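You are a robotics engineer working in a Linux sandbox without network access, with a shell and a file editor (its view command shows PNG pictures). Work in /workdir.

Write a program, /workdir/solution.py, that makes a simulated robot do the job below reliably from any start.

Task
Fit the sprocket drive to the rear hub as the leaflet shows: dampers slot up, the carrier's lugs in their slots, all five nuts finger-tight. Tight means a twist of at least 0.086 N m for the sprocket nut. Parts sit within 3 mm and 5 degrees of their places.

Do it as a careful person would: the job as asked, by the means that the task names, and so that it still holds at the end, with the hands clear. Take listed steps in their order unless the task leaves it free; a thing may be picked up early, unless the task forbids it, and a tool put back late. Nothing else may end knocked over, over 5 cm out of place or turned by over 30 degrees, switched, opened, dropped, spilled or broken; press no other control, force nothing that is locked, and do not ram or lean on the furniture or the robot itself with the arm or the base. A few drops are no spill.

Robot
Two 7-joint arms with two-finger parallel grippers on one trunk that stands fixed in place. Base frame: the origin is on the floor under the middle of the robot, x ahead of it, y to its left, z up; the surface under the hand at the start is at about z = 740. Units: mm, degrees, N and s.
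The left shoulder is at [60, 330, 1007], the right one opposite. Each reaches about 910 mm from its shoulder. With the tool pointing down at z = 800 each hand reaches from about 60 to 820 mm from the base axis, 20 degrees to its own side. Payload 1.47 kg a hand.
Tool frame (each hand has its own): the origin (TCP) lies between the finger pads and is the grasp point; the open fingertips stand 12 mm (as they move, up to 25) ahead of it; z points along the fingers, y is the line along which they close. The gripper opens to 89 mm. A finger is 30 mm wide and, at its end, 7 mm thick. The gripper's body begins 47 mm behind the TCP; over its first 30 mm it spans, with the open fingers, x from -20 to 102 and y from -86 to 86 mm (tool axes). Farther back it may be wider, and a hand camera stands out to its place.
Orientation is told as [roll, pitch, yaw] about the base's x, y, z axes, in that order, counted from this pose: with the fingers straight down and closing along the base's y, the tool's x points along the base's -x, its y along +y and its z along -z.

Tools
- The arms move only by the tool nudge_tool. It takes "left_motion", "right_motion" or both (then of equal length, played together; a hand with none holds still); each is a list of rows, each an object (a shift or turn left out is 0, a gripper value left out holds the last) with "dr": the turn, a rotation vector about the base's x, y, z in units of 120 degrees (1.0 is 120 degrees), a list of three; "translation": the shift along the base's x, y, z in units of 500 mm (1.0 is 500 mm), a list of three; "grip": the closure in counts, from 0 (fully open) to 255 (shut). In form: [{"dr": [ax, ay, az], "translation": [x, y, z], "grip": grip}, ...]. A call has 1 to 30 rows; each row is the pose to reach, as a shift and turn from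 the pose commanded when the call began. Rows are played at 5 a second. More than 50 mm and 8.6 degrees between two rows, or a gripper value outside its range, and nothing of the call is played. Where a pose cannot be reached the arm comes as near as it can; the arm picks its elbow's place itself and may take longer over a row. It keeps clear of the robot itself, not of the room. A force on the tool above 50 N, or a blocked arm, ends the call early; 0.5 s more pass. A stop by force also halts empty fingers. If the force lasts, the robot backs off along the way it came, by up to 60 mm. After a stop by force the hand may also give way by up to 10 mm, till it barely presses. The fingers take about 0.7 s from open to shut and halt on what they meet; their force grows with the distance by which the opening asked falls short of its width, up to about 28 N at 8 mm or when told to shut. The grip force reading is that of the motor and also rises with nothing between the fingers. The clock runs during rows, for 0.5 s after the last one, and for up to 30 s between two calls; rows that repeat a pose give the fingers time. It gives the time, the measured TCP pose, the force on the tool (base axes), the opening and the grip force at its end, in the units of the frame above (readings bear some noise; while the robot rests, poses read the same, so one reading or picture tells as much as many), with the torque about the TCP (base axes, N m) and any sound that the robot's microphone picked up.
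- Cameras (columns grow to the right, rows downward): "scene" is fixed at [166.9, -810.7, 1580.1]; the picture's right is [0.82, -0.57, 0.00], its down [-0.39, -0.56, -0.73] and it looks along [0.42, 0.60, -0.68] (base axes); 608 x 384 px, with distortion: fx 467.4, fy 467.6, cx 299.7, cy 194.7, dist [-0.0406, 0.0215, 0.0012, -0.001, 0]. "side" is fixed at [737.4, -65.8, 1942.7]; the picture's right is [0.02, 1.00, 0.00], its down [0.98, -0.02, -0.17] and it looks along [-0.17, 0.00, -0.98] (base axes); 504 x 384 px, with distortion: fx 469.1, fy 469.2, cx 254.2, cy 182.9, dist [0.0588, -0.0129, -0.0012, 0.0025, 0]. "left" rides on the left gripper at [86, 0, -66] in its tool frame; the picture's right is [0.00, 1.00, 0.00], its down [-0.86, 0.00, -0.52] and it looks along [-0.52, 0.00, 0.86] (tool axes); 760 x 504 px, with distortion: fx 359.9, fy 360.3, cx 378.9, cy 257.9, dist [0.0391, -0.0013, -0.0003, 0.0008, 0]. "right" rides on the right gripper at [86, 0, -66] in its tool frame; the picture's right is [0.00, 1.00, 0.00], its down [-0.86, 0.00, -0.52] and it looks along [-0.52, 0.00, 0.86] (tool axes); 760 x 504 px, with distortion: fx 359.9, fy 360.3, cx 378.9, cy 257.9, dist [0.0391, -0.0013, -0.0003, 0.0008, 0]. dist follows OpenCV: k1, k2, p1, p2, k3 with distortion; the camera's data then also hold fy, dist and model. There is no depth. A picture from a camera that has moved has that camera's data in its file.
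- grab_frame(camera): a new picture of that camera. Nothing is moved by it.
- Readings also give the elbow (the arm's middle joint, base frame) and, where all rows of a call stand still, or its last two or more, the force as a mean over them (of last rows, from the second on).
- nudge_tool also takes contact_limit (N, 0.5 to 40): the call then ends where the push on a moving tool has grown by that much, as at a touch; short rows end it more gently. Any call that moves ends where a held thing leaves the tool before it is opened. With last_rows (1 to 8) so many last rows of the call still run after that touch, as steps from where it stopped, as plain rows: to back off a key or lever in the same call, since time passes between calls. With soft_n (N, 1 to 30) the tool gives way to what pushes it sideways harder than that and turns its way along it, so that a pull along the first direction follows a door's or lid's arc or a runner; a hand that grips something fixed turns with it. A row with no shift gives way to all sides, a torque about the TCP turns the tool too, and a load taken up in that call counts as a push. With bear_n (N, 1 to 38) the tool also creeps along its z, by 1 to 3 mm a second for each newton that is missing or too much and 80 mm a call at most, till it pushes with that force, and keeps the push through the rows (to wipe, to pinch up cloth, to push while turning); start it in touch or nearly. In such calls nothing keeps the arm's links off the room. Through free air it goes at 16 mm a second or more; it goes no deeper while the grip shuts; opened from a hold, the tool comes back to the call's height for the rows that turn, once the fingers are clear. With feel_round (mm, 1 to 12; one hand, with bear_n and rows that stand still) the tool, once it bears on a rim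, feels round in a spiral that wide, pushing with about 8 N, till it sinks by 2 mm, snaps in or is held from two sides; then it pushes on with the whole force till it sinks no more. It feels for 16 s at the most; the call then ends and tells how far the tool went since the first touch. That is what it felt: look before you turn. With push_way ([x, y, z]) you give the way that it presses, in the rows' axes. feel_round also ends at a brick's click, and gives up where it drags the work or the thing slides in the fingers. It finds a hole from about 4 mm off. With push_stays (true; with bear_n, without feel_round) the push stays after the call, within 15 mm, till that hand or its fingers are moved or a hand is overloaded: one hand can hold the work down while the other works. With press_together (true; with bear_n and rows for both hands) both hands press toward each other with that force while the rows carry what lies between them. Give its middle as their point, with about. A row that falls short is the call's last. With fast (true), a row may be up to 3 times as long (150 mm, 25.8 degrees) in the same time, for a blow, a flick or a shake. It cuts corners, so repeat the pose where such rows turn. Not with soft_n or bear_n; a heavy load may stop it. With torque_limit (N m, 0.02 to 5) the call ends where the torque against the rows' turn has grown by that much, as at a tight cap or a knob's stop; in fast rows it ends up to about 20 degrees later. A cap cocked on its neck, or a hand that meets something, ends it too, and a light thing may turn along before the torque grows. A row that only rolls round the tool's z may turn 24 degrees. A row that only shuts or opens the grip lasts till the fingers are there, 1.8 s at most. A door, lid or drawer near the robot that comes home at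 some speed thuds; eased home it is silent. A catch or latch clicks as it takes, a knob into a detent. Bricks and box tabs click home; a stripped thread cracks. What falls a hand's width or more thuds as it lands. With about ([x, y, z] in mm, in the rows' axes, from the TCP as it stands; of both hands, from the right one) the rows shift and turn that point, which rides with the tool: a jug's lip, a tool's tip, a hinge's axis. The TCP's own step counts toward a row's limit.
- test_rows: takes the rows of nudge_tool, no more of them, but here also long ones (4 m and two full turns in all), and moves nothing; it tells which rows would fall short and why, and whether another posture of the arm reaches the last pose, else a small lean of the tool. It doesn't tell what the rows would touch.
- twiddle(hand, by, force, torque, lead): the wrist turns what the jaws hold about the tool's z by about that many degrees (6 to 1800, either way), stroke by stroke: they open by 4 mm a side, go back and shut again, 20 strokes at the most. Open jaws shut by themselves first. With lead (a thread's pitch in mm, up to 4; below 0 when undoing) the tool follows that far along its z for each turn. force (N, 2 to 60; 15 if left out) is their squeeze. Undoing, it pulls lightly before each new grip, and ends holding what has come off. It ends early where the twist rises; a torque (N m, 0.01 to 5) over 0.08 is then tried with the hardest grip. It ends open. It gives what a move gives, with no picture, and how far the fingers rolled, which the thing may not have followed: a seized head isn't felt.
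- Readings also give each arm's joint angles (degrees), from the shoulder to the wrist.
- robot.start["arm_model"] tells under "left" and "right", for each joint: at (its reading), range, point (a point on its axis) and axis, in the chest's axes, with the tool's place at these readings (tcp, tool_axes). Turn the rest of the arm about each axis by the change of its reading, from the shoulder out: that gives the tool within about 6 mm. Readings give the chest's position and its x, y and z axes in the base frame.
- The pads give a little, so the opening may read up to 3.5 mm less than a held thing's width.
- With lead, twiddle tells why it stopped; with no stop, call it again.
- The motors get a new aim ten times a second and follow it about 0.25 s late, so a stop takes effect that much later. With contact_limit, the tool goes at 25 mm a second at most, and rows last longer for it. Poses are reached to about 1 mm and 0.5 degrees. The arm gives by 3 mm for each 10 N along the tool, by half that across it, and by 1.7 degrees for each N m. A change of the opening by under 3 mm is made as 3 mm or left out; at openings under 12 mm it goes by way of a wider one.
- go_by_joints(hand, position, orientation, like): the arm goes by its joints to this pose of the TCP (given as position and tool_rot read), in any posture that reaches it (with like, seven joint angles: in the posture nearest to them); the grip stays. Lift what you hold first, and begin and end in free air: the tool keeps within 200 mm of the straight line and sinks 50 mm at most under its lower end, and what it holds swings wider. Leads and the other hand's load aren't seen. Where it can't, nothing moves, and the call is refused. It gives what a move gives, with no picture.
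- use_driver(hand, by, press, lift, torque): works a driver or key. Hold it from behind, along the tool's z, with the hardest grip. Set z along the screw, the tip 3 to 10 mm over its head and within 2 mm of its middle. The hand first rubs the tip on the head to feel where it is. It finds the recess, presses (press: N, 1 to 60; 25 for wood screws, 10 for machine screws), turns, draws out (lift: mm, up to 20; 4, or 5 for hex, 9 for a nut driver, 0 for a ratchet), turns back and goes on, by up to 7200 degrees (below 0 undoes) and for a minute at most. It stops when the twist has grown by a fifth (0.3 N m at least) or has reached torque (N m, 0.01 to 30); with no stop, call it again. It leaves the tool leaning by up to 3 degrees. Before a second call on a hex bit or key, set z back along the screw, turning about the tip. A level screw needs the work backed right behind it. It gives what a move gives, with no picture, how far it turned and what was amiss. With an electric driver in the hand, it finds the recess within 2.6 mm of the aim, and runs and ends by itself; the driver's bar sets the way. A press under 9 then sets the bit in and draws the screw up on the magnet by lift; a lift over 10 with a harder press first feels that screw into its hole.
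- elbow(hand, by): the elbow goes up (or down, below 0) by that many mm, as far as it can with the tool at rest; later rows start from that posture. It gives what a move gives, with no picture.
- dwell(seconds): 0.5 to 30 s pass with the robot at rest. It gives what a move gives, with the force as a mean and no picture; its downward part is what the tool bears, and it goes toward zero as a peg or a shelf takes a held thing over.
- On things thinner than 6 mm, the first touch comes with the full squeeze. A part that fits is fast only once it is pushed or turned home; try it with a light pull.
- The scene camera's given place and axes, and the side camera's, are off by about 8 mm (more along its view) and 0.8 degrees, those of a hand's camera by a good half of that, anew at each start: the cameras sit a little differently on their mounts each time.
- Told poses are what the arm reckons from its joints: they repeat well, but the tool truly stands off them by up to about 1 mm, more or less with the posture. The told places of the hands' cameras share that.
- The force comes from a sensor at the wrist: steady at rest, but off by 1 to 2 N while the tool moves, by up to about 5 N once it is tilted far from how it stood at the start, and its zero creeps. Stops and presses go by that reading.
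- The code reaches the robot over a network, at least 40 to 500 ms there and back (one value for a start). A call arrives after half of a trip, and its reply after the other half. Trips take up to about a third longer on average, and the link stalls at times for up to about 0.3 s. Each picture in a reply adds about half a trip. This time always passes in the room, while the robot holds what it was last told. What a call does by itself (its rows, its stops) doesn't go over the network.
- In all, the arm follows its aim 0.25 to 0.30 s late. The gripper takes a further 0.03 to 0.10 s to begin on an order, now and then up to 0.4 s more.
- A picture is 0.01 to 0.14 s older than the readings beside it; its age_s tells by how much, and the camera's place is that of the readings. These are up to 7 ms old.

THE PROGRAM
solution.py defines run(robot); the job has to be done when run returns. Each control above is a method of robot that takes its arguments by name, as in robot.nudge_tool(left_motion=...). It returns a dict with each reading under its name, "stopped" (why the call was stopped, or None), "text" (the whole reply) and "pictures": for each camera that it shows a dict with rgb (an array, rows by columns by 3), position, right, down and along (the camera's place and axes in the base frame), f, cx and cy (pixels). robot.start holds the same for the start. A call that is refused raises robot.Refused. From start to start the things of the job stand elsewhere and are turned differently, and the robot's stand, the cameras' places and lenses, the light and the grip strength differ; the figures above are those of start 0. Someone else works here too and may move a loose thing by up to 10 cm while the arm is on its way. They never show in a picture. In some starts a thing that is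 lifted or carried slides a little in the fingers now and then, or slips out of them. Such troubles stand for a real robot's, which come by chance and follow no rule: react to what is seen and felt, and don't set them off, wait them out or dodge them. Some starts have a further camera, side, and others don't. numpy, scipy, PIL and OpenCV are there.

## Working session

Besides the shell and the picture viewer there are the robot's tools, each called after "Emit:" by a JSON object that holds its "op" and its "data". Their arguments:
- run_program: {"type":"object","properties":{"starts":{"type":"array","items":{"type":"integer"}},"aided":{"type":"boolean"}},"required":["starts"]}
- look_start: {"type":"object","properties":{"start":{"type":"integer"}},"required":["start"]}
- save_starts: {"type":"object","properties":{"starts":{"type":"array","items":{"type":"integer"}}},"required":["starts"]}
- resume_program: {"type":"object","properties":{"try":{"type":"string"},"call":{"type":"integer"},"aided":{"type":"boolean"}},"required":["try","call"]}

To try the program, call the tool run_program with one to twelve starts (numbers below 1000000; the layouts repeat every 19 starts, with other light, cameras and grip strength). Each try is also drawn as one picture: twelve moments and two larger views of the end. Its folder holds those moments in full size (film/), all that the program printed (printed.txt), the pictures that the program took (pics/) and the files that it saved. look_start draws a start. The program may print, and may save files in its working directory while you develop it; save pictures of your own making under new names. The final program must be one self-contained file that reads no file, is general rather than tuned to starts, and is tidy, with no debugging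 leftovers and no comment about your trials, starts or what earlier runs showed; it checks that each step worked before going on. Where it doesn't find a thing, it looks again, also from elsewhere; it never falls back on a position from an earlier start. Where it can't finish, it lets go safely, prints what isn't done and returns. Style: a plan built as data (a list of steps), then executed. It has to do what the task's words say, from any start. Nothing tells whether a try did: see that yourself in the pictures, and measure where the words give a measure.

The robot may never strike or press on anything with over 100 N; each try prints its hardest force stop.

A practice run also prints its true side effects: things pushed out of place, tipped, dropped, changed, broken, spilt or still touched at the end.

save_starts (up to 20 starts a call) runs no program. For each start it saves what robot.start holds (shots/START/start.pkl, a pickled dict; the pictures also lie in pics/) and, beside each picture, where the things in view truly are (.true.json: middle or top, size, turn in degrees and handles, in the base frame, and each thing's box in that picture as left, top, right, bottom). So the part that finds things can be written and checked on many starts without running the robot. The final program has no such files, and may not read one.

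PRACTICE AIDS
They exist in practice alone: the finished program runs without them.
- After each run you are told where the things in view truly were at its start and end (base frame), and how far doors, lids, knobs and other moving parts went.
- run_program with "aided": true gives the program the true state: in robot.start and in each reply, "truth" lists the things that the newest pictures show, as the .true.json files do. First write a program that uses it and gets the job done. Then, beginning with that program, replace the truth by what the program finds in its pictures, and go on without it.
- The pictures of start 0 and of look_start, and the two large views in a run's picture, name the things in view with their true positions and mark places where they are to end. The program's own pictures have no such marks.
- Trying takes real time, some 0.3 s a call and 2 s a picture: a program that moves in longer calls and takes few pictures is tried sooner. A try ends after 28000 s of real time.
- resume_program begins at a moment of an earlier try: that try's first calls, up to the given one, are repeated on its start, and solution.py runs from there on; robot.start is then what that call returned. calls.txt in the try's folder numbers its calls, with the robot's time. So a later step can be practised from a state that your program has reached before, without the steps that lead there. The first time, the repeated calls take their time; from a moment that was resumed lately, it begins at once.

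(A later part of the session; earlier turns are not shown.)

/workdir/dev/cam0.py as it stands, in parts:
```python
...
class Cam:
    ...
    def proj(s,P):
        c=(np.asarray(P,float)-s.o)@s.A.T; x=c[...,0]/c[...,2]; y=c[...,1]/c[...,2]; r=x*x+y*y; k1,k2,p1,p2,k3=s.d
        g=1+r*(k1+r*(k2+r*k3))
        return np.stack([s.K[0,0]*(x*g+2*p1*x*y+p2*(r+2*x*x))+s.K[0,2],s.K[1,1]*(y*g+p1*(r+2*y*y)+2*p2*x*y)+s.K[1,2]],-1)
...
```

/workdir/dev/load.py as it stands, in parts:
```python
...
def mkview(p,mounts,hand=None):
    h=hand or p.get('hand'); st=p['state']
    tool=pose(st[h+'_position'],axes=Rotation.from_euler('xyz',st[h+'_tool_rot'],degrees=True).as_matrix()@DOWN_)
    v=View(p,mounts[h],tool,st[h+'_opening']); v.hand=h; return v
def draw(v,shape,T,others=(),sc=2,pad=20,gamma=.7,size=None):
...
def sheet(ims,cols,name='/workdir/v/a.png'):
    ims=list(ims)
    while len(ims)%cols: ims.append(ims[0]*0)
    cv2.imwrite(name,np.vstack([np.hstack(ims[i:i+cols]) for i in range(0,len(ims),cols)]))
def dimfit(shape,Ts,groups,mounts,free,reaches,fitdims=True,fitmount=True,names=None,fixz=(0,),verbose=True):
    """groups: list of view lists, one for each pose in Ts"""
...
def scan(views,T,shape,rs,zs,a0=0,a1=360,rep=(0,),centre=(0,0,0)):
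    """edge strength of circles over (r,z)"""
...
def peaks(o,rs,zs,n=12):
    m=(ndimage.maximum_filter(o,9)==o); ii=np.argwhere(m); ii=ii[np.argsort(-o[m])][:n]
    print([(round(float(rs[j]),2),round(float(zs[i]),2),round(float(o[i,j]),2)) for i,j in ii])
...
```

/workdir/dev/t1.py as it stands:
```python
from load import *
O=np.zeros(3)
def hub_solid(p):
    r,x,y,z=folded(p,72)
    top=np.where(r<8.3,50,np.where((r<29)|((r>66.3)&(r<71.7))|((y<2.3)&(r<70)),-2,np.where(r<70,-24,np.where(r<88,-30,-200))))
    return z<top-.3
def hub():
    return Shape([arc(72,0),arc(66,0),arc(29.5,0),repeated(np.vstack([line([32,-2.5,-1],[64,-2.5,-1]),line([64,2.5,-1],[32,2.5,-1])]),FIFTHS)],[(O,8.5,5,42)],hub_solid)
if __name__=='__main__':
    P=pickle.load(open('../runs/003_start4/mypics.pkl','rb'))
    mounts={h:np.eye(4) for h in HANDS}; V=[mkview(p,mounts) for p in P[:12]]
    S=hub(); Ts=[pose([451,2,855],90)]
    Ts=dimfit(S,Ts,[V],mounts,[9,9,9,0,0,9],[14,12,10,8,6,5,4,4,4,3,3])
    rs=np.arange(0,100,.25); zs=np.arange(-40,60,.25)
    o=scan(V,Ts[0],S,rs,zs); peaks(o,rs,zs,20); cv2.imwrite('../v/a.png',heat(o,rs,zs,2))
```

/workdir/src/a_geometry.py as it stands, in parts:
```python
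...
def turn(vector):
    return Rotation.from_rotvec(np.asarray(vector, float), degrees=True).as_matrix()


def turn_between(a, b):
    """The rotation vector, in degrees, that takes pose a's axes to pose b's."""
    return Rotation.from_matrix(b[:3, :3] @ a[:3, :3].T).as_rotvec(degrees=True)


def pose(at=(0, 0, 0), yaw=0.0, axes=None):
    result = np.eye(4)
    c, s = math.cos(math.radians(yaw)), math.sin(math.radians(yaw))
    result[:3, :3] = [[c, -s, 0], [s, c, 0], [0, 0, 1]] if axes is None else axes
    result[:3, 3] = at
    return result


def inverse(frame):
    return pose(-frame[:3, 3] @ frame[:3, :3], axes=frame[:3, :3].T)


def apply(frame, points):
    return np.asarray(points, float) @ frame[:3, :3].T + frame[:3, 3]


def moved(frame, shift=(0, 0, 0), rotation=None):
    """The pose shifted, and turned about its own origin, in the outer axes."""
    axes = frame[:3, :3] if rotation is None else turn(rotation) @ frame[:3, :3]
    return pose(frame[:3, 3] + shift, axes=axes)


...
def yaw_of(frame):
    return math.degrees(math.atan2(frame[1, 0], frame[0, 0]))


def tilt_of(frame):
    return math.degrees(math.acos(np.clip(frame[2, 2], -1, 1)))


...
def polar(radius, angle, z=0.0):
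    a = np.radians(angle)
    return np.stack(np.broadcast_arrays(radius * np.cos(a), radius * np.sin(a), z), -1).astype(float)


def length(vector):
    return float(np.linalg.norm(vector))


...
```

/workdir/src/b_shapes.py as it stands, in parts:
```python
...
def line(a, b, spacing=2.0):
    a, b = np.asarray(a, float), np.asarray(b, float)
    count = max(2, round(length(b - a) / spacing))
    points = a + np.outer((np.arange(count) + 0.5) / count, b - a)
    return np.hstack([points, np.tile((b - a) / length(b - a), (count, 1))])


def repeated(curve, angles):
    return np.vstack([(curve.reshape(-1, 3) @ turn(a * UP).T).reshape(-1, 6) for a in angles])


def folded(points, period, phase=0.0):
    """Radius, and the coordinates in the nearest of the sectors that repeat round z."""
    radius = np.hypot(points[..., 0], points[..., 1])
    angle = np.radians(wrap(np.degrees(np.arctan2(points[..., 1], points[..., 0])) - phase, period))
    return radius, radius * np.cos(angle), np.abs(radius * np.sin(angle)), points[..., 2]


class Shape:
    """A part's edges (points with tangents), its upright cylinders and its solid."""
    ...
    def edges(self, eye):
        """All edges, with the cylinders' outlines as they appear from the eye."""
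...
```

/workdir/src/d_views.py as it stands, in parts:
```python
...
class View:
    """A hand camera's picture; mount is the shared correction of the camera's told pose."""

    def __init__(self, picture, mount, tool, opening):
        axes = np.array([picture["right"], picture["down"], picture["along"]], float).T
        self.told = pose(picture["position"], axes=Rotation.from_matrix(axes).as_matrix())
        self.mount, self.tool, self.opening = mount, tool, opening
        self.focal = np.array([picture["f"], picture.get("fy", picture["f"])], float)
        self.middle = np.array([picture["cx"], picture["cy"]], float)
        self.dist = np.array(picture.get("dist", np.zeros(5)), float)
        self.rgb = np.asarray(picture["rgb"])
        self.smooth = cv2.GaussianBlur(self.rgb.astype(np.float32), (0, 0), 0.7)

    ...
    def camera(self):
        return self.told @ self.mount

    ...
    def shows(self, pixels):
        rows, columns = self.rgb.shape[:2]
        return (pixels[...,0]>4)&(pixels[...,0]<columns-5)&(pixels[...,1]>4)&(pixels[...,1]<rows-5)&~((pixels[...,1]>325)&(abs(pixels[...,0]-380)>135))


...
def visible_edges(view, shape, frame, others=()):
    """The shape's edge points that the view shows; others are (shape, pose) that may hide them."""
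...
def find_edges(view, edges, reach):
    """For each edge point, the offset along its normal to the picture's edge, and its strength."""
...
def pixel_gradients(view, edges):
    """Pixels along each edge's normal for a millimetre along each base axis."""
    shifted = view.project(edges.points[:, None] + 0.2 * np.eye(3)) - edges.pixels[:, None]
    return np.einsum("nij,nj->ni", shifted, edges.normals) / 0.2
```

View /workdir/v/a.png

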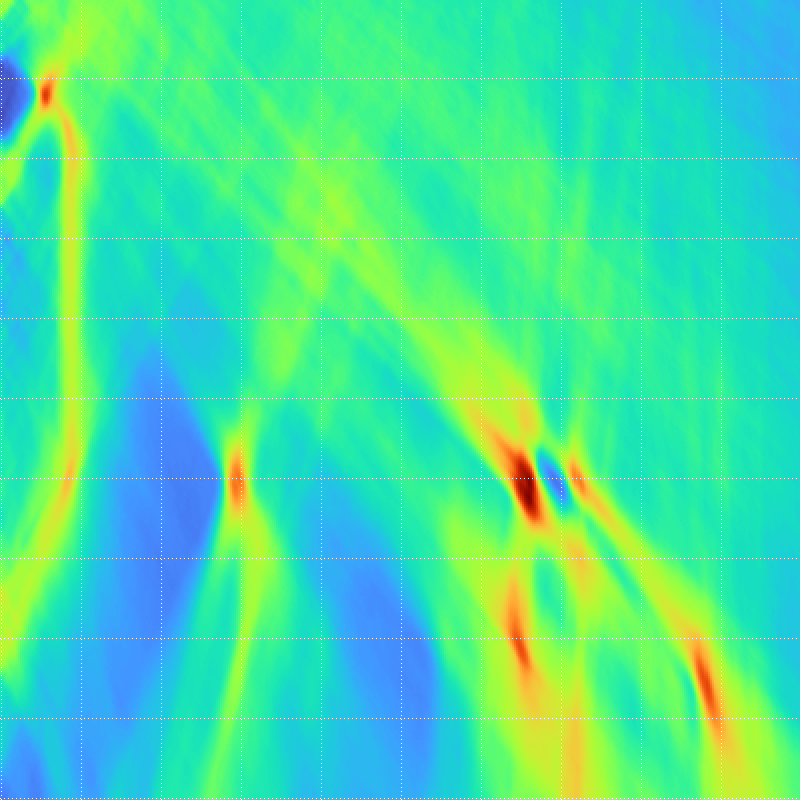

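```bash
cd /workdir/dev; cat > t2.py <<'E'
from t1 import *
np.set_printoptions(suppress=True)
P=pickle.load(open('../runs/003_start4/mypics.pkl','rb'))
mounts={h:np.eye(4) for h in HANDS}; V=[mkview(p,mounts) for p in P]
S=hub(); Ts=[pose([451,2,855],90)]*2
Ts=dimfit(S,Ts,[V[:6],V[6:12]],mounts,[9,9,9,0,0,9],[14,12,10,8,6,5,4,4,4,3,3,3,2,2])
for i in range(12):
    T=dimfit(S,[Ts[i//6]],[[V[i]]],mounts,[9,9,9,0,0,9],[3,2,2],False,False,verbose=False)[0]; print(i,(T[:3,3]-Ts[i//6][:3,3]).round(2),round(yaw_of(T),2))
rs=np.arange(0,100,.25); zs=np.arange(-125,60,.25)
o=(scan(V[:6],Ts[0],S,rs,zs)+scan(V[6:12],Ts[1],S,rs,zs))/2; peaks(o,rs,zs,20)
for v in V[:12:3]: print(apply(inverse(v.tool),v.told[:3,3]).round(2), turn_between(np.eye(4),inverse(v.tool)@v.told).round(2))
pickle.dump((mounts,Ts),open('m4.pkl','wb'))
ims=[]
for i in (13,17,21,25):
    im=P[i]['rgb'][300:,140:620,::-1]; ims.append(cv2.resize(((im/255.)**.45*255).astype(np.uint8),None,fx=1.6,fy=1.6,interpolation=2))
sheet(ims,2)
E
python3 t2.py
```

```text
pose [450.04   0.48 855.59] 91.07 tilt 0.0
pose [451.47   0.13 860.03] 91.18 tilt 0.0
left [ 1.29 -0.7  -0.4 ] [-0.09  0.06  0.01]
right [-0.37  1.44  0.86] [-0.01  0.16  0.1 ]
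median res [0.41, 0.39, 0.43, 0.34, 0.58, 0.41, 0.32, 0.32, 0.36, 0.29, 0.25, 0.32]
0  out,dz [-0.07 -0.  ] n 2171 good 0.63
1  out,dz [0.05 0.18] n 1992 good 0.79
2  out,dz [-0.37  0.55] n 782 good 0.57
3  out,dz [-0.14  0.06] n 1855 good 0.54
0 [ 0.21 -0.07 -0.07] 91.08
1 [ 0.14 -0.29 -0.27] 91.05
2 [-0.09 -0.18 -0.44] 91.17
3 [ 0.14 -0.06  0.26] 91.05
4 [0.01 0.05 0.32] 91.0
5 [ 0.02 -0.1   0.17] 91.24
6 [ 0.46 -0.25 -0.67] 91.26
7 [-0.01 -0.07 -0.14] 91.04
8 [ 0.03 -0.01  0.25] 91.12
9 [0.04 0.04 0.02] 90.92
10 [0.04 0.03 0.11] 91.17
11 [ 0.13 -0.03  0.17] 91.37
[(66.0, -2.25, 0.63), (66.0, 0.25, 0.61), (5.5, 48.0, 0.59), (88.25, -26.25, 0.55), (87.5, -24.25, 0.55), (64.75, -21.0, 0.52), (29.0, -0.5, 0.51), (71.5, 0.25, 0.5), (94.25, -68.0, 0.44), (8.25, 44.0, 0.44), (8.75, 1.25, 0.43), (0.0, -124.25, 0.43), (65.75, 7.5, 0.41), (71.5, -33.25, 0.4), (74.5, -3.0, 0.4), (72.5, -9.75, 0.4), (8.75, 32.25, 0.36), (8.75, 26.0, 0.36), (0.0, -14.25, 0.36), (8.75, 20.25, 0.35)]
[ 86.7   0.5 -65.5] [-24.41 -24.46  87.69]
[ 86.49  -0.2  -65.65] [-24.37 -24.34  87.76]
[ 85.37  -0.79 -65.1 ] [-24.4  -24.52  87.63]
[ 87.89   0.63 -65.15] [-24.4  -24.4   87.72]
```

View /workdir/v/a.png

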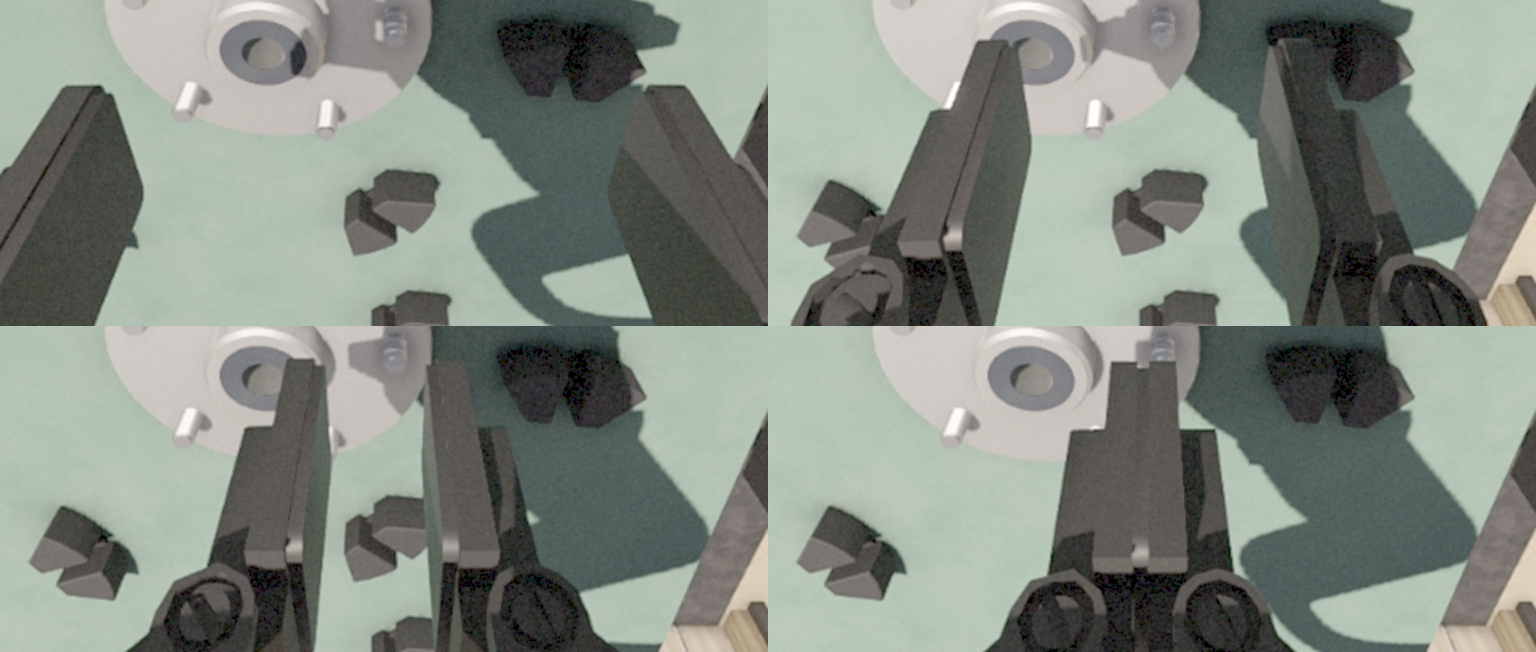

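```bash
cd /workdir/dev; cat > t3.py <<'E'
from t1 import *
np.set_printoptions(suppress=True,linewidth=200)
for run in ('003_start4','002_start0'):
  P=pickle.load(open(f'../runs/{run}/mypics.pkl','rb'))
  mounts={h:np.eye(4) for h in HANDS}
  for i,p in enumerate(P): p.setdefault('hand','right' if i<14 else 'left')
  V=[mkview(p,mounts) for p in P]
  for h in HANDS:
    vs=[v for v in V if v.hand==h]
    A=np.vstack([np.c_[v.tool[:3,:3],np.eye(3)] for v in vs]); b=np.concatenate([v.told[:3,3]-v.tool[:3,3] for v in vs])
    x=np.linalg.lstsq(np.vstack([A,np.c_[np.zeros((3,3)),np.eye(3)*.05]]),np.r_[b,0,0,0],rcond=None)[0]; print(h,x.round(2),'rms',(A@x-b).std().round(2))
    if run[2]=='3':
      for v in vs[:7]+vs[-4:]: print('   ',v.tool[:3,3],(v.told[:3,3]-apply(v.tool,[86.5,0,-65.5])).round(2),turn_between(np.eye(4),inverse(v.tool)@v.told).round(2))
for s in range(20):
    d=pickle.load(open(f'../shots/{s}/start.pkl','rb')); o=[]
    for h in HANDS:
        p=d['pictures'][h]; p['state']=d; v=mkview(p,mounts,h); o+=[apply(inverse(v.tool),v.told[:3,3]).round(1),turn_between(np.eye(4),inverse(v.tool)@v.told).round(1),p['f']]
    if s<8: print(*o)
E
python3 t3.py
```

```text
left [ 86.61  -0.11 -64.87   1.24  -0.58   0.37] rms 0.14
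    [ 431.6    0.4 1000. ] [ 1.13 -0.79 -0.4 ] [-24.4  -24.52  87.63]
    [431.8  -0.  949.9] [ 1.13 -0.55 -0.45] [-24.38 -24.49  87.64]
    [432.1  -0.  999.2] [ 1.31 -0.59 -0.15] [-24.34 -24.39  87.73]
    [432.2   0.3 950.1] [ 1.39 -0.63 -0.35] [-24.4  -24.4   87.72]
    [ 431.9    0.5 1000.2] [ 1.28 -0.44 -0.5 ] [-24.43 -24.41  87.72]
    [432.4   0.1 950.1] [ 1.07 -0.46 -0.6 ] [-24.5  -24.47  87.67]
    [419.6 200.5 899.8] [ 1.4  -0.71 -0.15] [-24.33 -24.37  87.75]
    [469.2 278.  789.4] [ 1.24 -0.8  -0.4 ] [-24.36 -24.44  87.64]
    [469.  278.4 849.9] [ 1.13 -0.57 -0.3 ] [-24.26 -24.45  87.65]
    [ 419.7  220.3 1080.1] [ 1.26 -0.41 -0.35] [-24.37 -24.52  87.62]
    [ 420.2  199.8 1029.9] [ 1.2  -0.35 -0.3 ] [-24.4  -24.42  87.74]
right [ 86.51  -0.   -66.06   0.08   0.37  -0.51] rms 0.09
    [ 431.8   -0.4 1000.3] [-0.2  0.5  0. ] [-24.41 -24.46  87.69]
    [431.7   0.2 950. ] [ 0.05  0.53 -0.1 ] [-24.44 -24.42  87.7 ]
    [431.7  -0.6 999.8] [ 0.05  0.24 -0.05] [-24.43 -24.3   87.68]
    [431.9   0.2 950.1] [-0.01  0.2   0.15] [-24.37 -24.34  87.76]
    [431.9  -0.  999.8] [-0.01  0.37  0.05] [-24.3  -24.43  87.7 ]
    [432.4  -0.1 950. ] [0.03 0.46 0.05] [-24.33 -24.44  87.7 ]
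    [ 419.9   20.  1019.6] [ 0.1  -0.04 -0.01] [-24.3  -24.49  87.57]
    [ 419.9   20.  1019.6] [ 0.2   0.06 -0.11] [-24.3  -24.49  87.57]
    [ 419.9   20.1 1019.6] [ 0.2  -0.24 -0.11] [-24.29 -24.48  87.58]
    [ 420.    19.8 1019.6] [ 0.1   0.06 -0.11] [-24.28 -24.49  87.57]
    [ 420.    20.  1019.6] [ 0.1  -0.04 -0.11] [-24.29 -24.48  87.57]
left [ 86.27   0.01 -66.63  -0.95  -0.48  -1.21] rms 0.22
right [ 86.62   0.23 -66.24   0.32   0.14  -0.5 ] rms 0.57
[ 87.   -0.3 -65.7] [-24.4 -24.4  87.7] 359.9 [ 86.3  -0.2 -65.6] [-24.4 -24.3  87.6] 359.9
[ 87.3   0.3 -65.3] [-24.4 -24.3  87.6] 359.9 [ 86.4  -0.3 -65.4] [-24.4 -24.3  87.6] 359.9
[ 85.1   0.2 -65.3] [-24.4 -24.4  87.6] 359.9 [ 86.3   0.2 -65.8] [-24.3 -24.5  87.6] 359.9
[ 86.3  -0.8 -65.5] [-24.3 -24.4  87.7] 359.9 [ 86.1  -0.1 -65.6] [-24.3 -24.4  87.6] 359.9
[ 85.4  -0.7 -65.2] [-24.4 -24.5  87.7] 359.9 [ 86.5   0.1 -65.8] [-24.4 -24.5  87.7] 359.9
[ 86.5   1.5 -65.2] [-24.3 -24.4  87.7] 359.9 [ 86.7  -0.2 -65.3] [-24.4 -24.3  87.7] 359.9
[ 87.5   0.5 -65.4] [-24.3 -24.5  87.5] 359.9 [ 86.2   0.  -65.5] [-24.4 -24.4  87.5] 359.9
[ 86.7  -1.  -65.1] [-24.4 -24.4  87.6] 359.9 [ 86.3   0.3 -65.3] [-24.4 -24.4  87.6] 359.9
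```

```bash
cd /workdir
cd dev; python3 -c "
from cam0 import *
P=pickle.load(open('../runs/002_start0/mypics.pkl','rb')); C=[Cam(p) for p in P]
def top(i,c,yaw,z,half,grid,N=780):
    res=2*half/N; g=np.arange(N)*res-half+res/2; X,Y=np.meshgrid(g,-g); a=np.radians(yaw)
    uv=C[i].proj(np.stack([c[0]+X*np.cos(a)-Y*np.sin(a),c[1]+X*np.sin(a)+Y*np.cos(a),X*0+z],-1)).astype(np.float32)
    im=cv2.remap(P[i]['rgb'],uv[...,0],uv[...,1],cv2.INTER_CUBIC); im=((im/255.)**0.7*255).astype(np.uint8)
    for k in np.arange(-half//grid+1,half//grid):
        j=int((k*grid+half)/res); col=(255,0,0) if k==0 else (0,0,255); im[j,::3]=col; im[::3,j]=col
    return im
cv2.imwrite('../v/a.png',np.hstack([top(17,(447,242),113,762,40,5),top(10,(608,-431),-90,765,110,10)])[:,:,::-1])
"
```

```text
(no output)
```

View /workdir/v/a.png

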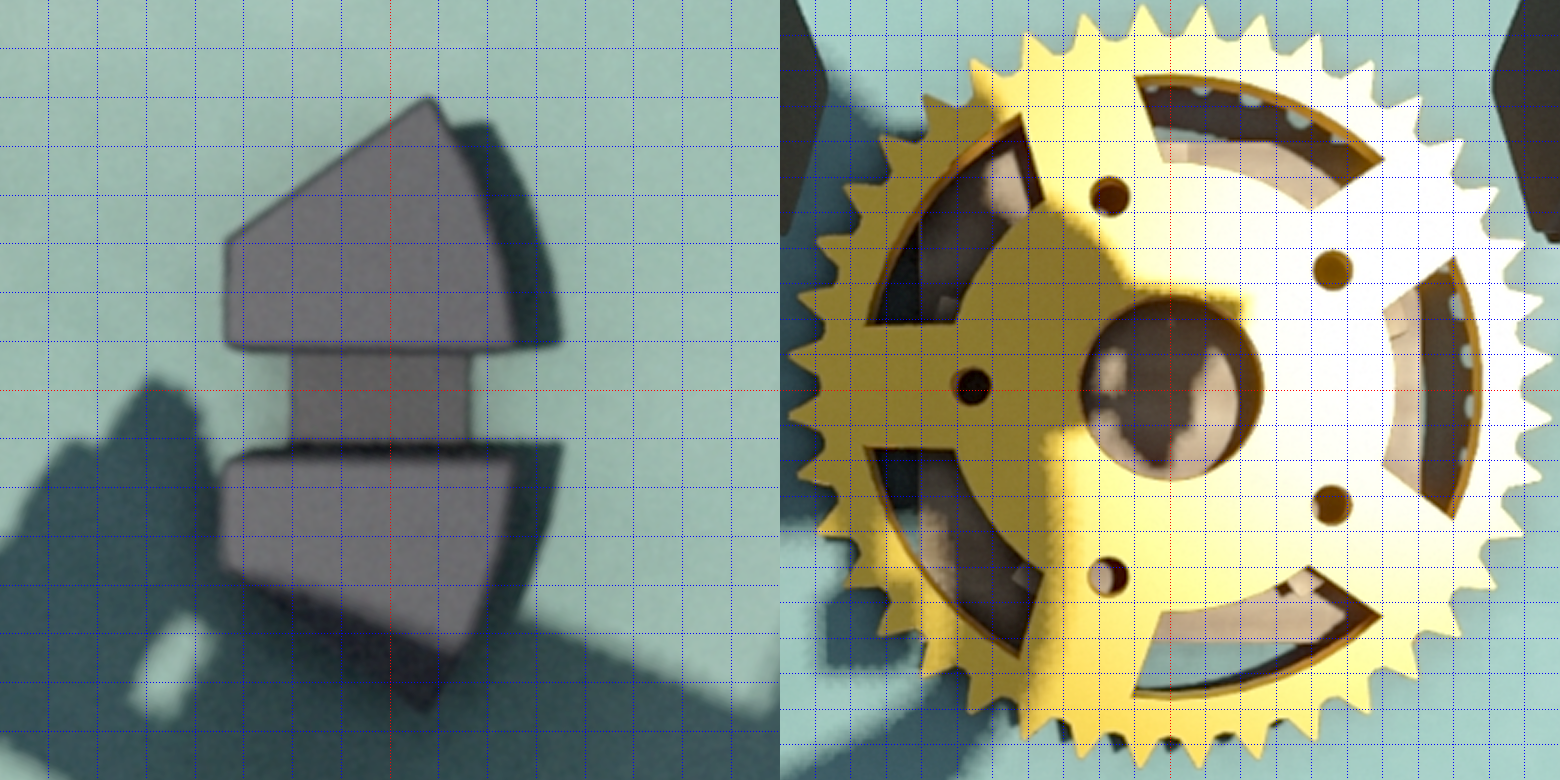

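```bash
cd /workdir; python3 - <<'E'
s=open('src/d_views.py').read()
s=s.replace('''    """A hand camera's picture; mount is the shared correction of the camera's told pose."""''','''    """A hand camera's picture; mount is the camera's pose on the tool, shared by the hand's views."""''')
s=s.replace('''        axes = np.array([picture["right"], picture["down"], picture["along"]], float).T
        self.told = pose(picture["position"], axes=Rotation.from_matrix(axes).as_matrix())
''','')
s=s.replace("self.told @ self.mount","self.tool @ self.mount")
s=s.replace("&~((pixels[...,1]>325)&(abs(pixels[...,0]-380)>135))","")
open('src/d_views.py','w').write(s)
E
cat >> dev/load.py <<'E'
np.set_printoptions(suppress=True,linewidth=200)
_s,_c=.5165,math.sqrt(1-.5165**2)
NOM=pose([86.5,0,-65.5],axes=np.array([[0,1,0],[-_c,0,-_s],[-_s,0,_c]]).T)
def newmounts(): return {h:NOM.copy() for h in HANDS}
def mdev(m):
    d=inverse(NOM)@m; return np.r_[d[:3,3],turn_between(np.eye(4),d)]
def paramfit(items,Ts,free,mounts,D,fit,reaches,msig=(2,2,3,.2,.2,.2),show=True):
    """items: (builder(D,view), pose key or None (tool), view, others(view), weight)"""
    tk=list(Ts); nT=len(tk); nm=len(mounts); N=6*nT+6*nm+len(fit)
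    for reach in reaches:
        J=[];r=[];w=[];vi=[]
        for build,key,v,others,wt in items:
            S=build(D,v); T=v.tool if key is None else Ts[key]
            e=visible_edges(v,S,T,others(v) if others else ())
            if len(e.index)<3: continue
            off,s=find_edges(v,e,reach); g=pixel_gradients(v,e); j=np.zeros((len(off),N))
            if key is not None:
                k=tk.index(key); j[:,6*k:6*k+3]=g; j[:,6*k+3:6*k+6]=np.radians(np.cross(e.points-T[:3,3],g))
            C=v.camera; m=6*nT+6*[i for i,a in enumerate(mounts) if a is v.mount][0]
            j[:,m:m+3]=-g@C[:3,:3]; j[:,m+3:m+6]=-np.radians(np.cross(e.points-C[:3,3],g))@C[:3,:3]
            eye=apply(inverse(T),C[:3,3]); E0=S.edges(eye)
            for i,n in enumerate(fit):
                if not n.startswith(build.__name__[0]): continue
                for eps in (1e-3,-1e-3):
                    E1=build({**D,n:D[n]+eps},v).edges(eye)
                    if len(E1)==len(E0): break
                j[:,6*nT+6*nm+i]=(((E1-E0)[e.index,:3]@T[:3,:3].T)*g).sum(1)/eps
            J.append(j);r.append(off);w.append(s*wt);vi.append(np.full(len(off),len(vi)))
        J=np.vstack(J);r=np.concatenate(r);w=np.concatenate(w);vi=np.concatenate(vi)
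        sig=np.r_[np.ravel([free[k] for k in tk]),np.tile(msig,nm),np.full(len(fit),1.)]+1e-5
        x=np.zeros(N); x0=x.copy(); x0[6*nT:6*nT+6*nm]=-np.concatenate([mdev(a) for a in mounts])*(msig[0]>0)
        for _ in range(8):
            W=w/(1+((r-J@x)/max(.7,reach/3))**2)**2
            x=np.linalg.solve(J.T@(J*W[:,None])+np.diag(1/sig**2),J.T@(W*r)+x0/sig**2)
        for k,n in enumerate(tk): Ts[n]=moved(Ts[n],x[6*k:6*k+3],x[6*k+3:6*k+6])
        for i,a in enumerate(mounts):
            m=6*nT+6*i; a[:]=a@pose(x[m:m+3],axes=turn(x[m+3:m+6]))
        for i,n in enumerate(fit): D[n]+=x[6*nT+6*nm+i]
    res=r-J@x
    if show:
        for n,T in Ts.items(): print(n,T[:3,3].round(2),round(yaw_of(T),2),'tilt',round(tilt_of(T),2))
        for a in mounts: print('mount',mdev(a).round(2))
        print('res',[round(float(np.median(abs(res[(vi==i)]))),2) for i in range(vi.max()+1)])
        print({n:round(float(D[n]),2) for n in fit})
E
cat > dev/models.py <<'E'
from load import *
O=np.zeros(3)
D=dict(fw=15.,fw2=15.,ft=7.,ft2=13.,fs=12.,fz=0.,fi=0.,hro=72.,hri=66.,hb=29.3,hbz=0.,hw=2.4,hwz=-1.,hf=88.,hfz=-25.,ha=8.5,hat=5.5,haz=48.,hfl=-22.,
 dx0=31.,dy0=16.5,ds=5.7,dR=64.5,dA=32.,dh=22.,dw0=38.,dw1=58.,dwz=4.,dg=0.,
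 cR=71.,cz=24.,cb=25.,cbt=22.5,ctop=41.,cbr=17.5,cbo=8.8,cp=54.,cs=5.,cst=4.,csz=41.,
 sc=25.3,si=61.,so=85.,sw=17.,sp=54.,sh=5.5,sroot=96.,stip=104.,sa=3.2,sb=.3,
 nf=11.,nfz=2.,nh=9.8,nz=11.,ni=5.,kr=14.,ki=8.8,kz=16.)
def tip(o): return -30.4+math.sqrt(55**2-(o/2-9.5)**2)
def both(c): return np.vstack([c,c*[1,-1,1,1,-1,1]])
def fingers(D,v):
    y=v.opening/2+D['fi']; z=tip(v.opening)+D['fz']; w=D['fw']; t=D['ft']; t2=D['ft2']; s=D['fs']; w2=D['fw2']
    def solid(p):
        a=abs(p[...,1])-y; d=z-p[...,2]
        return (abs(p[...,0])<min(w,w2)-.3)&(a>.2)&(d>.2)&(a<np.where(d>s+.3,t2,t)-.3)
    c=[line([w,y+1,z],[w,y+t-1,z],1),line([w,y+t,z-1],[w,y+t,z-s+2]),line([w,y+t+1,z-s],[w,y+t2-1,z-s],1),line([w,y+t2,z-s-1],[w,y+t2,z-30]),line([w-3,y,z],[-w2+2,y,z]),line([-w2,y,z-2],[-w2,y,z-25])]
    return Shape([both(a) for a in c],[],solid)
def fmask(v):
    y=v.opening/2; z=tip(v.opening)
    def solid(p):
        a=abs(p[...,1])-y; d=z-p[...,2]
        return (abs(p[...,0])<17.5)&(a>-1)&(d>-1.5)&(a<np.where(d>10,15+np.maximum(0,d-30),9))
    return [(Shape([],[],solid),v.tool)]
def hub(D,v):
    def solid(p):
        r,x,y,z=folded(p,72)
        top=np.where(r<8.3,46,np.where((r<29)|((r>66.3)&(r<71.7))|((y<2.3)&(r<70)),-1.5,np.where(r<70,-24,np.where(r<87,-27,-200))))
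        return z<top-.3
    w,z=D['hw'],D['hwz']
    return Shape([arc(D['hro'],0),arc(D['hri'],0),arc(D['hb'],D['hbz']),repeated(both(line([32,w,z],[64,w,z])),FIFTHS),arc(D['hf'],D['hfz']),arc(D['hat'],D['haz'],spacing=1.5)],[(O,D['ha'],5,40)],solid)
def damper(D,v):
    x0,y0,s,R,A,h=[D[k] for k in('dx0','dy0','ds','dR','dA','dh')]; c=np.array([-47.5,0,0]); a0=math.degrees(math.asin(s/R))
    def solid(p):
        x=p[...,0]+47.5;y=abs(p[...,1]);z=p[...,2]; k=polar(R,A); n=np.array([-(k[1]-y0),k[0]-x0]); n/=length(n)
        return (z>.3)&(((x>x0+.3)&(y>s+.3)&(np.hypot(x,y)<R-.3)&((x-x0)*n[0]+(y-y0)*n[1]<-.3)&(z<h-.3))|((x>D['dw0']+.3)&(x<D['dw1']-.3)&(y<s+1)&(z<D['dwz']-.3)))
    cs=[]
    for z,g in((0,D['dg']),(h,0)):
        K=[polar(R+g,a0,z)+c,np.array([x0-g,s,z])+c,np.array([x0-g,y0+g*.5,z])+c,polar(R+g,A+g*.89,z)+c]
        cs+=[line(K[0],K[1]),line(K[1],K[2]),line(K[2],K[3]),arc(R+g,z,a0,A,c,2)]
    cs+=[line(k-2*UP,k-20*UP) for k in K]
    return Shape([both(a) for a in cs],[],solid)
def carrier(D,v):
    def solid(p):
        r,x,y,z=folded(p,72,36)
        top=np.where(r<8.8,0,np.where(r<24.7,D['ctop']-np.maximum(0,r-22),np.where(np.hypot(x-D['cp'],y)<4.7,D['csz']-1,np.where(r<70.5,D['cz'],-200))))
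        return z<top-.4
    st=polar(D['cp'],FIFTHS+36)
    return Shape([arc(D['cR'],D['cz']),arc(D['cbr'],D['ctop'],spacing=1.5),arc(D['cbo'],D['ctop'],spacing=1.5),np.vstack([arc(D['cst'],D['csz'],centre=c,spacing=1.5) for c in st])],[(c,D['cs'],D['cz']+2,D['csz']-2) for c in st]+[(O,D['cb'],D['cz']+2,D['ctop']-4)],solid)
def sprocket(D,v):
    def solid(p):
        r,x,y,z=folded(p,72,36)
        return (z<6.6)&(z>0)&(r<96)&(r>25.5)
    i,o,w=D['si'],D['so'],D['sw']; ai,ao=math.degrees(math.asin(w/i)),math.degrees(math.asin(w/o))
    sp=np.vstack([arc(i,7,ai,72-ai),arc(o,7,ao,72-ao),both(line(polar(i,ai,7),polar(o,ao,7))),arc(D['sh'],7,centre=(D['sp'],0,0),spacing=1.5)])
    return Shape([arc(D['sc'],7),repeated(sp,FIFTHS+36),repeated(both(line(polar(D['sroot']+1,D['sa'],7),polar(D['stip']-1,D['sb'],7),4)),np.arange(40)*9+4.5)],[],solid)
def nut(D,v):
    def solid(p):
        r,x,y,z=folded(p,60,30)
        return (r>D['ni']+.3)&(z>.2)&(((x<D['nh']*.866-.3)&(z<D['nz']-.3))|((r<D['nf']-.3)&(z<D['nfz']-.3)))
    return Shape([arc(D['nf'],0,spacing=1.5),arc(D['nf'],D['nfz'],spacing=1.5),arc(D['ni'],D['nz'],spacing=1),repeated(np.vstack([line(polar(D['nh'],0,D['nz']),polar(D['nh'],60,D['nz']),1.5),line(polar(D['nh'],0,3),polar(D['nh'],0,10),1.5)]),np.arange(6)*60)],[],solid)
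def kollar(D,v):
    def solid(p):
        r,x,y,z=folded(p,60); return (r>D['ki']+.3)&(r<D['kr']-.3)&(z>.3)&(z<D['kz']-.3)
    return Shape([arc(D['kr'],0,spacing=1.5),arc(D['kr'],D['kz'],spacing=1.5),arc(D['ki'],D['kz'],spacing=1.5)],[(O,D['kr'],1,15)],solid)
E
cat > dev/t4.py <<'E'
from models import *
P=pickle.load(open('../runs/003_start4/mypics.pkl','rb')); M=newmounts(); V=[mkview(p,M) for p in P]
P0=pickle.load(open('../runs/002_start0/mypics.pkl','rb')); M0=newmounts(); W=[mkview(p,M0,'right' if i<14 else 'left') for i,p in enumerate(P0)]
ms=[M['left'],M['right'],M0['left'],M0['right']]
fi=[(fingers,None,v,None,1) for v in [V[i] for i in(0,1,6,7,13,15,17,19,21,29)]+[W[i] for i in (6,11,12,15,18,19)]]
paramfit(fi,{},{},ms,D,[],[20,15,12,10,8,6,4])
Ts=dict(hr=pose([450,0,858],91),hl=pose([450,.7,858],91),c=pose([469,278,740],79),h0=pose([600,-150,858],90),c0=pose([625,77,740],-126),d0=pose([447,242,740],113),s0=pose([608,-431,758],-90),n0=pose([417,-267,740],62),s=pose([488,-213,758],-86))
free={k:[3,3,3 if k[0]=='h' else .03,0,0,3] for k in Ts}
it=fi+[(hub,'hr',v,fmask,.3) for v in V[:6]]+[(hub,'hl',v,fmask,.3) for v in V[6:12]]+[(hub,'h0',v,fmask,.3) for v in W[5:10]]+[(carrier,'c',V[i],fmask,1) for i in (29,30,13)]+[(carrier,'c0',v,fmask,1) for v in W[14:17]]+[(damper,'d0',v,fmask,1) for v in W[17:22]]+[(sprocket,'s0',W[i],fmask,.3) for i in (10,11,5,8)]+[(nut,'n0',v,fmask,1) for v in W[12:14]]+[(sprocket,'s',V[i],lambda v:fmask(v)+[(hub(D,v),Ts['hr'])],.3) for i in (0,1,2)]
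paramfit(it,Ts,free,ms,D,[],[8,6,5,4],show=False)
fit=[k for k in D if k not in('fz','fi','hfl','dw0','dw1','dwz','sroot','stip') and k[0]!='k']
paramfit(it,Ts,free,ms,D,fit,[5,4,4,3,3,2,2,2])
sheet([draw(V[17],fingers(D,V[17]),V[17].tool,size=500,gamma=.5),draw(W[19],damper(D,0),Ts['d0'],size=500,gamma=.5),draw(W[21],damper(D,0),Ts['d0'],size=500,gamma=.5),draw(V[30],carrier(D,0),Ts['c'],fmask(V[30]),size=500),draw(W[11],sprocket(D,0),Ts['s0'],size=500),draw(W[12],nut(D,0),Ts['n0'],size=500)],3)
E
cd dev; time python3 t4.py
```

```text
mount [ 1.37 -0.3   0.66 -0.13 -0.08 -0.12]
mount [-0.6   1.16  3.86  0.02  0.09  0.36]
mount [ 0.93 -4.01 -6.56 -0.05 -0.19 -0.29]
mount [ 0.    0.29  6.68 -0.05 -0.    0.17]
res [0.21, 0.31, 0.84, 1.11, 1.39, 0.94, 0.96, 1.12, 1.4, 1.53, 0.39, 0.3, 0.43, 0.4, 0.35, 0.39]
{}Traceback (most recent call last):
  File "/workdir/dev/t4.py", line 12, in <module>
    paramfit(it,Ts,free,ms,D,fit,[5,4,4,3,3,2,2,2])
    ~~~~~~~~^^^^^^^^^^^^^^^^^^^^^^^^^^^^^^^^^^^^^^^
  File "/workdir/dev/load.py", line 106, in paramfit
    j[:,6*nT+6*nm+i]=(((E1-E0)[e.index,:3]@T[:3,:3].T)*g).sum(1)/eps
                        ~~^~~
ValueError: operands could not be broadcast together with shapes (92,6) (90,6) 

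real	0m2.157s
user	0m2.580s
sys	0m0.438s
```

View /workdir/v/a.png

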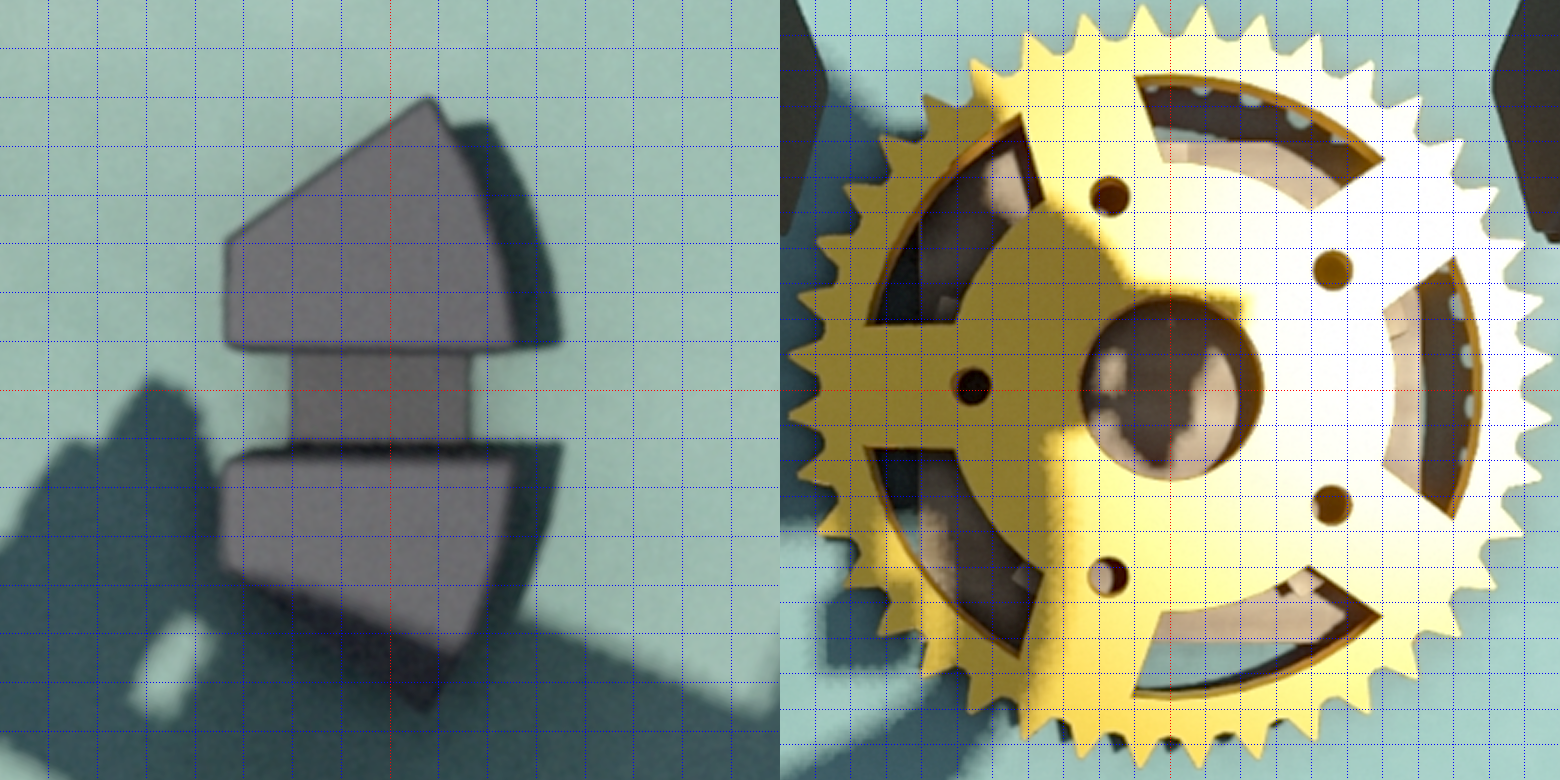

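```bash
cd /workdir/dev; echo "for _i,_k in enumerate(D): D[_k]+=0 if _k in('fz','fi') else .0137+.0031*(_i%7)" >> models.py; time python3 t4.py
```

```text
mount [ 1.3  -0.09  0.42 -0.07 -0.08 -0.17]
mount [-0.62  1.16  3.85  0.04  0.1   0.37]
mount [ 0.96 -3.97 -6.58 -0.05 -0.2  -0.29]
mount [-0.02  0.33  6.74 -0.09  0.01  0.15]
res [0.24, 0.27, 1.01, 1.23, 1.09, 1.03, 1.07, 1.04, 1.3, 1.46, 0.44, 0.23, 0.36, 0.34, 0.3, 0.32]
{}
hr [449.74   0.2  853.41] 91.04 tilt 0.0
hl [450.04   0.83 861.05] 91.09 tilt 0.0
c [468.   279.09 740.02] 78.87 tilt 0.0
h0 [ 599.93 -149.55  854.62] 90.16 tilt 0.0
c0 [624.5   76.23 739.82] -126.07 tilt 0.0
d0 [446.01 241.79 739.85] 113.01 tilt 0.0
s0 [ 607.41 -430.06  757.6 ] -90.63 tilt 0.0
n0 [ 416.57 -266.32  739.96] 61.3 tilt 0.0
s [ 487.86 -211.17  757.91] -85.69 tilt 0.0
mount [ 1.69 -0.44 -0.6  -0.1  -0.1   0.12]
mount [-1.04  0.35  3.33  0.    0.3   0.34]
mount [ 1.17 -4.86 -7.   -0.26 -0.38 -0.44]
mount [0.27 0.2  5.7  0.12 0.03 0.4 ]
res [0.32, 0.23, 0.62, 0.86, 0.64, 0.81, 0.6, 0.76, 0.91, 0.78, 0.48, 0.4, 0.4, 0.29, 0.25, 0.34, 0.46, 0.38, 0.39, 0.42, 0.5, 0.38, 0.35, 0.36, 0.42, 0.31, 0.24, 0.33, 0.58, 0.41, 0.95, 0.42, 0.64, 0.83, 0.89, 0.82, 0.22, 0.25, 0.29, 0.45, 0.34, 0.34, 0.31, 0.45, 1.52, 0.63, 0.24, 0.2, 0.26, 0.23, 0.18, 0.28, 0.18]
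{'fw': 15.13, 'fw2': 14.15, 'ft': 7.56, 'ft2': 13.46, 'fs': 12.8, 'hro': 71.56, 'hri': 65.93, 'hb': 28.91, 'hbz': -0.3, 'hw': 2.29, 'hwz': -1.23, 'hf': 87.66, 'hfz': -26.06, 'ha': 8.29, 'hat': 5.5, 'haz': 47.9, 'dx0': 30.59, 'dy0': 17.48, 'ds': 5.85, 'dR': 62.88, 'dA': 32.69, 'dh': 19.41, 'dg': 0.63, 'cR': 70.71, 'cz': 22.34, 'cb': 24.83, 'cbt': 22.53, 'ctop': 40.36, 'cbr': 17.73, 'cbo': 8.73, 'cp': 54.89, 'cs': 4.85, 'cst': 3.96, 'csz': 39.81, 'sc': 25.29, 'si': 61.71, 'so': 85.25, 'sw': 16.78, 'sp': 54.69, 'sh': 5.04, 'sa': 2.79, 'sb': 0.96, 'nf': 10.82, 'nfz': 0.66, 'nh': 9.84, 'nz': 9.97, 'ni': 5.36}
real	0m5.599s
user	0m7.709s
sys	0m0.420s
```

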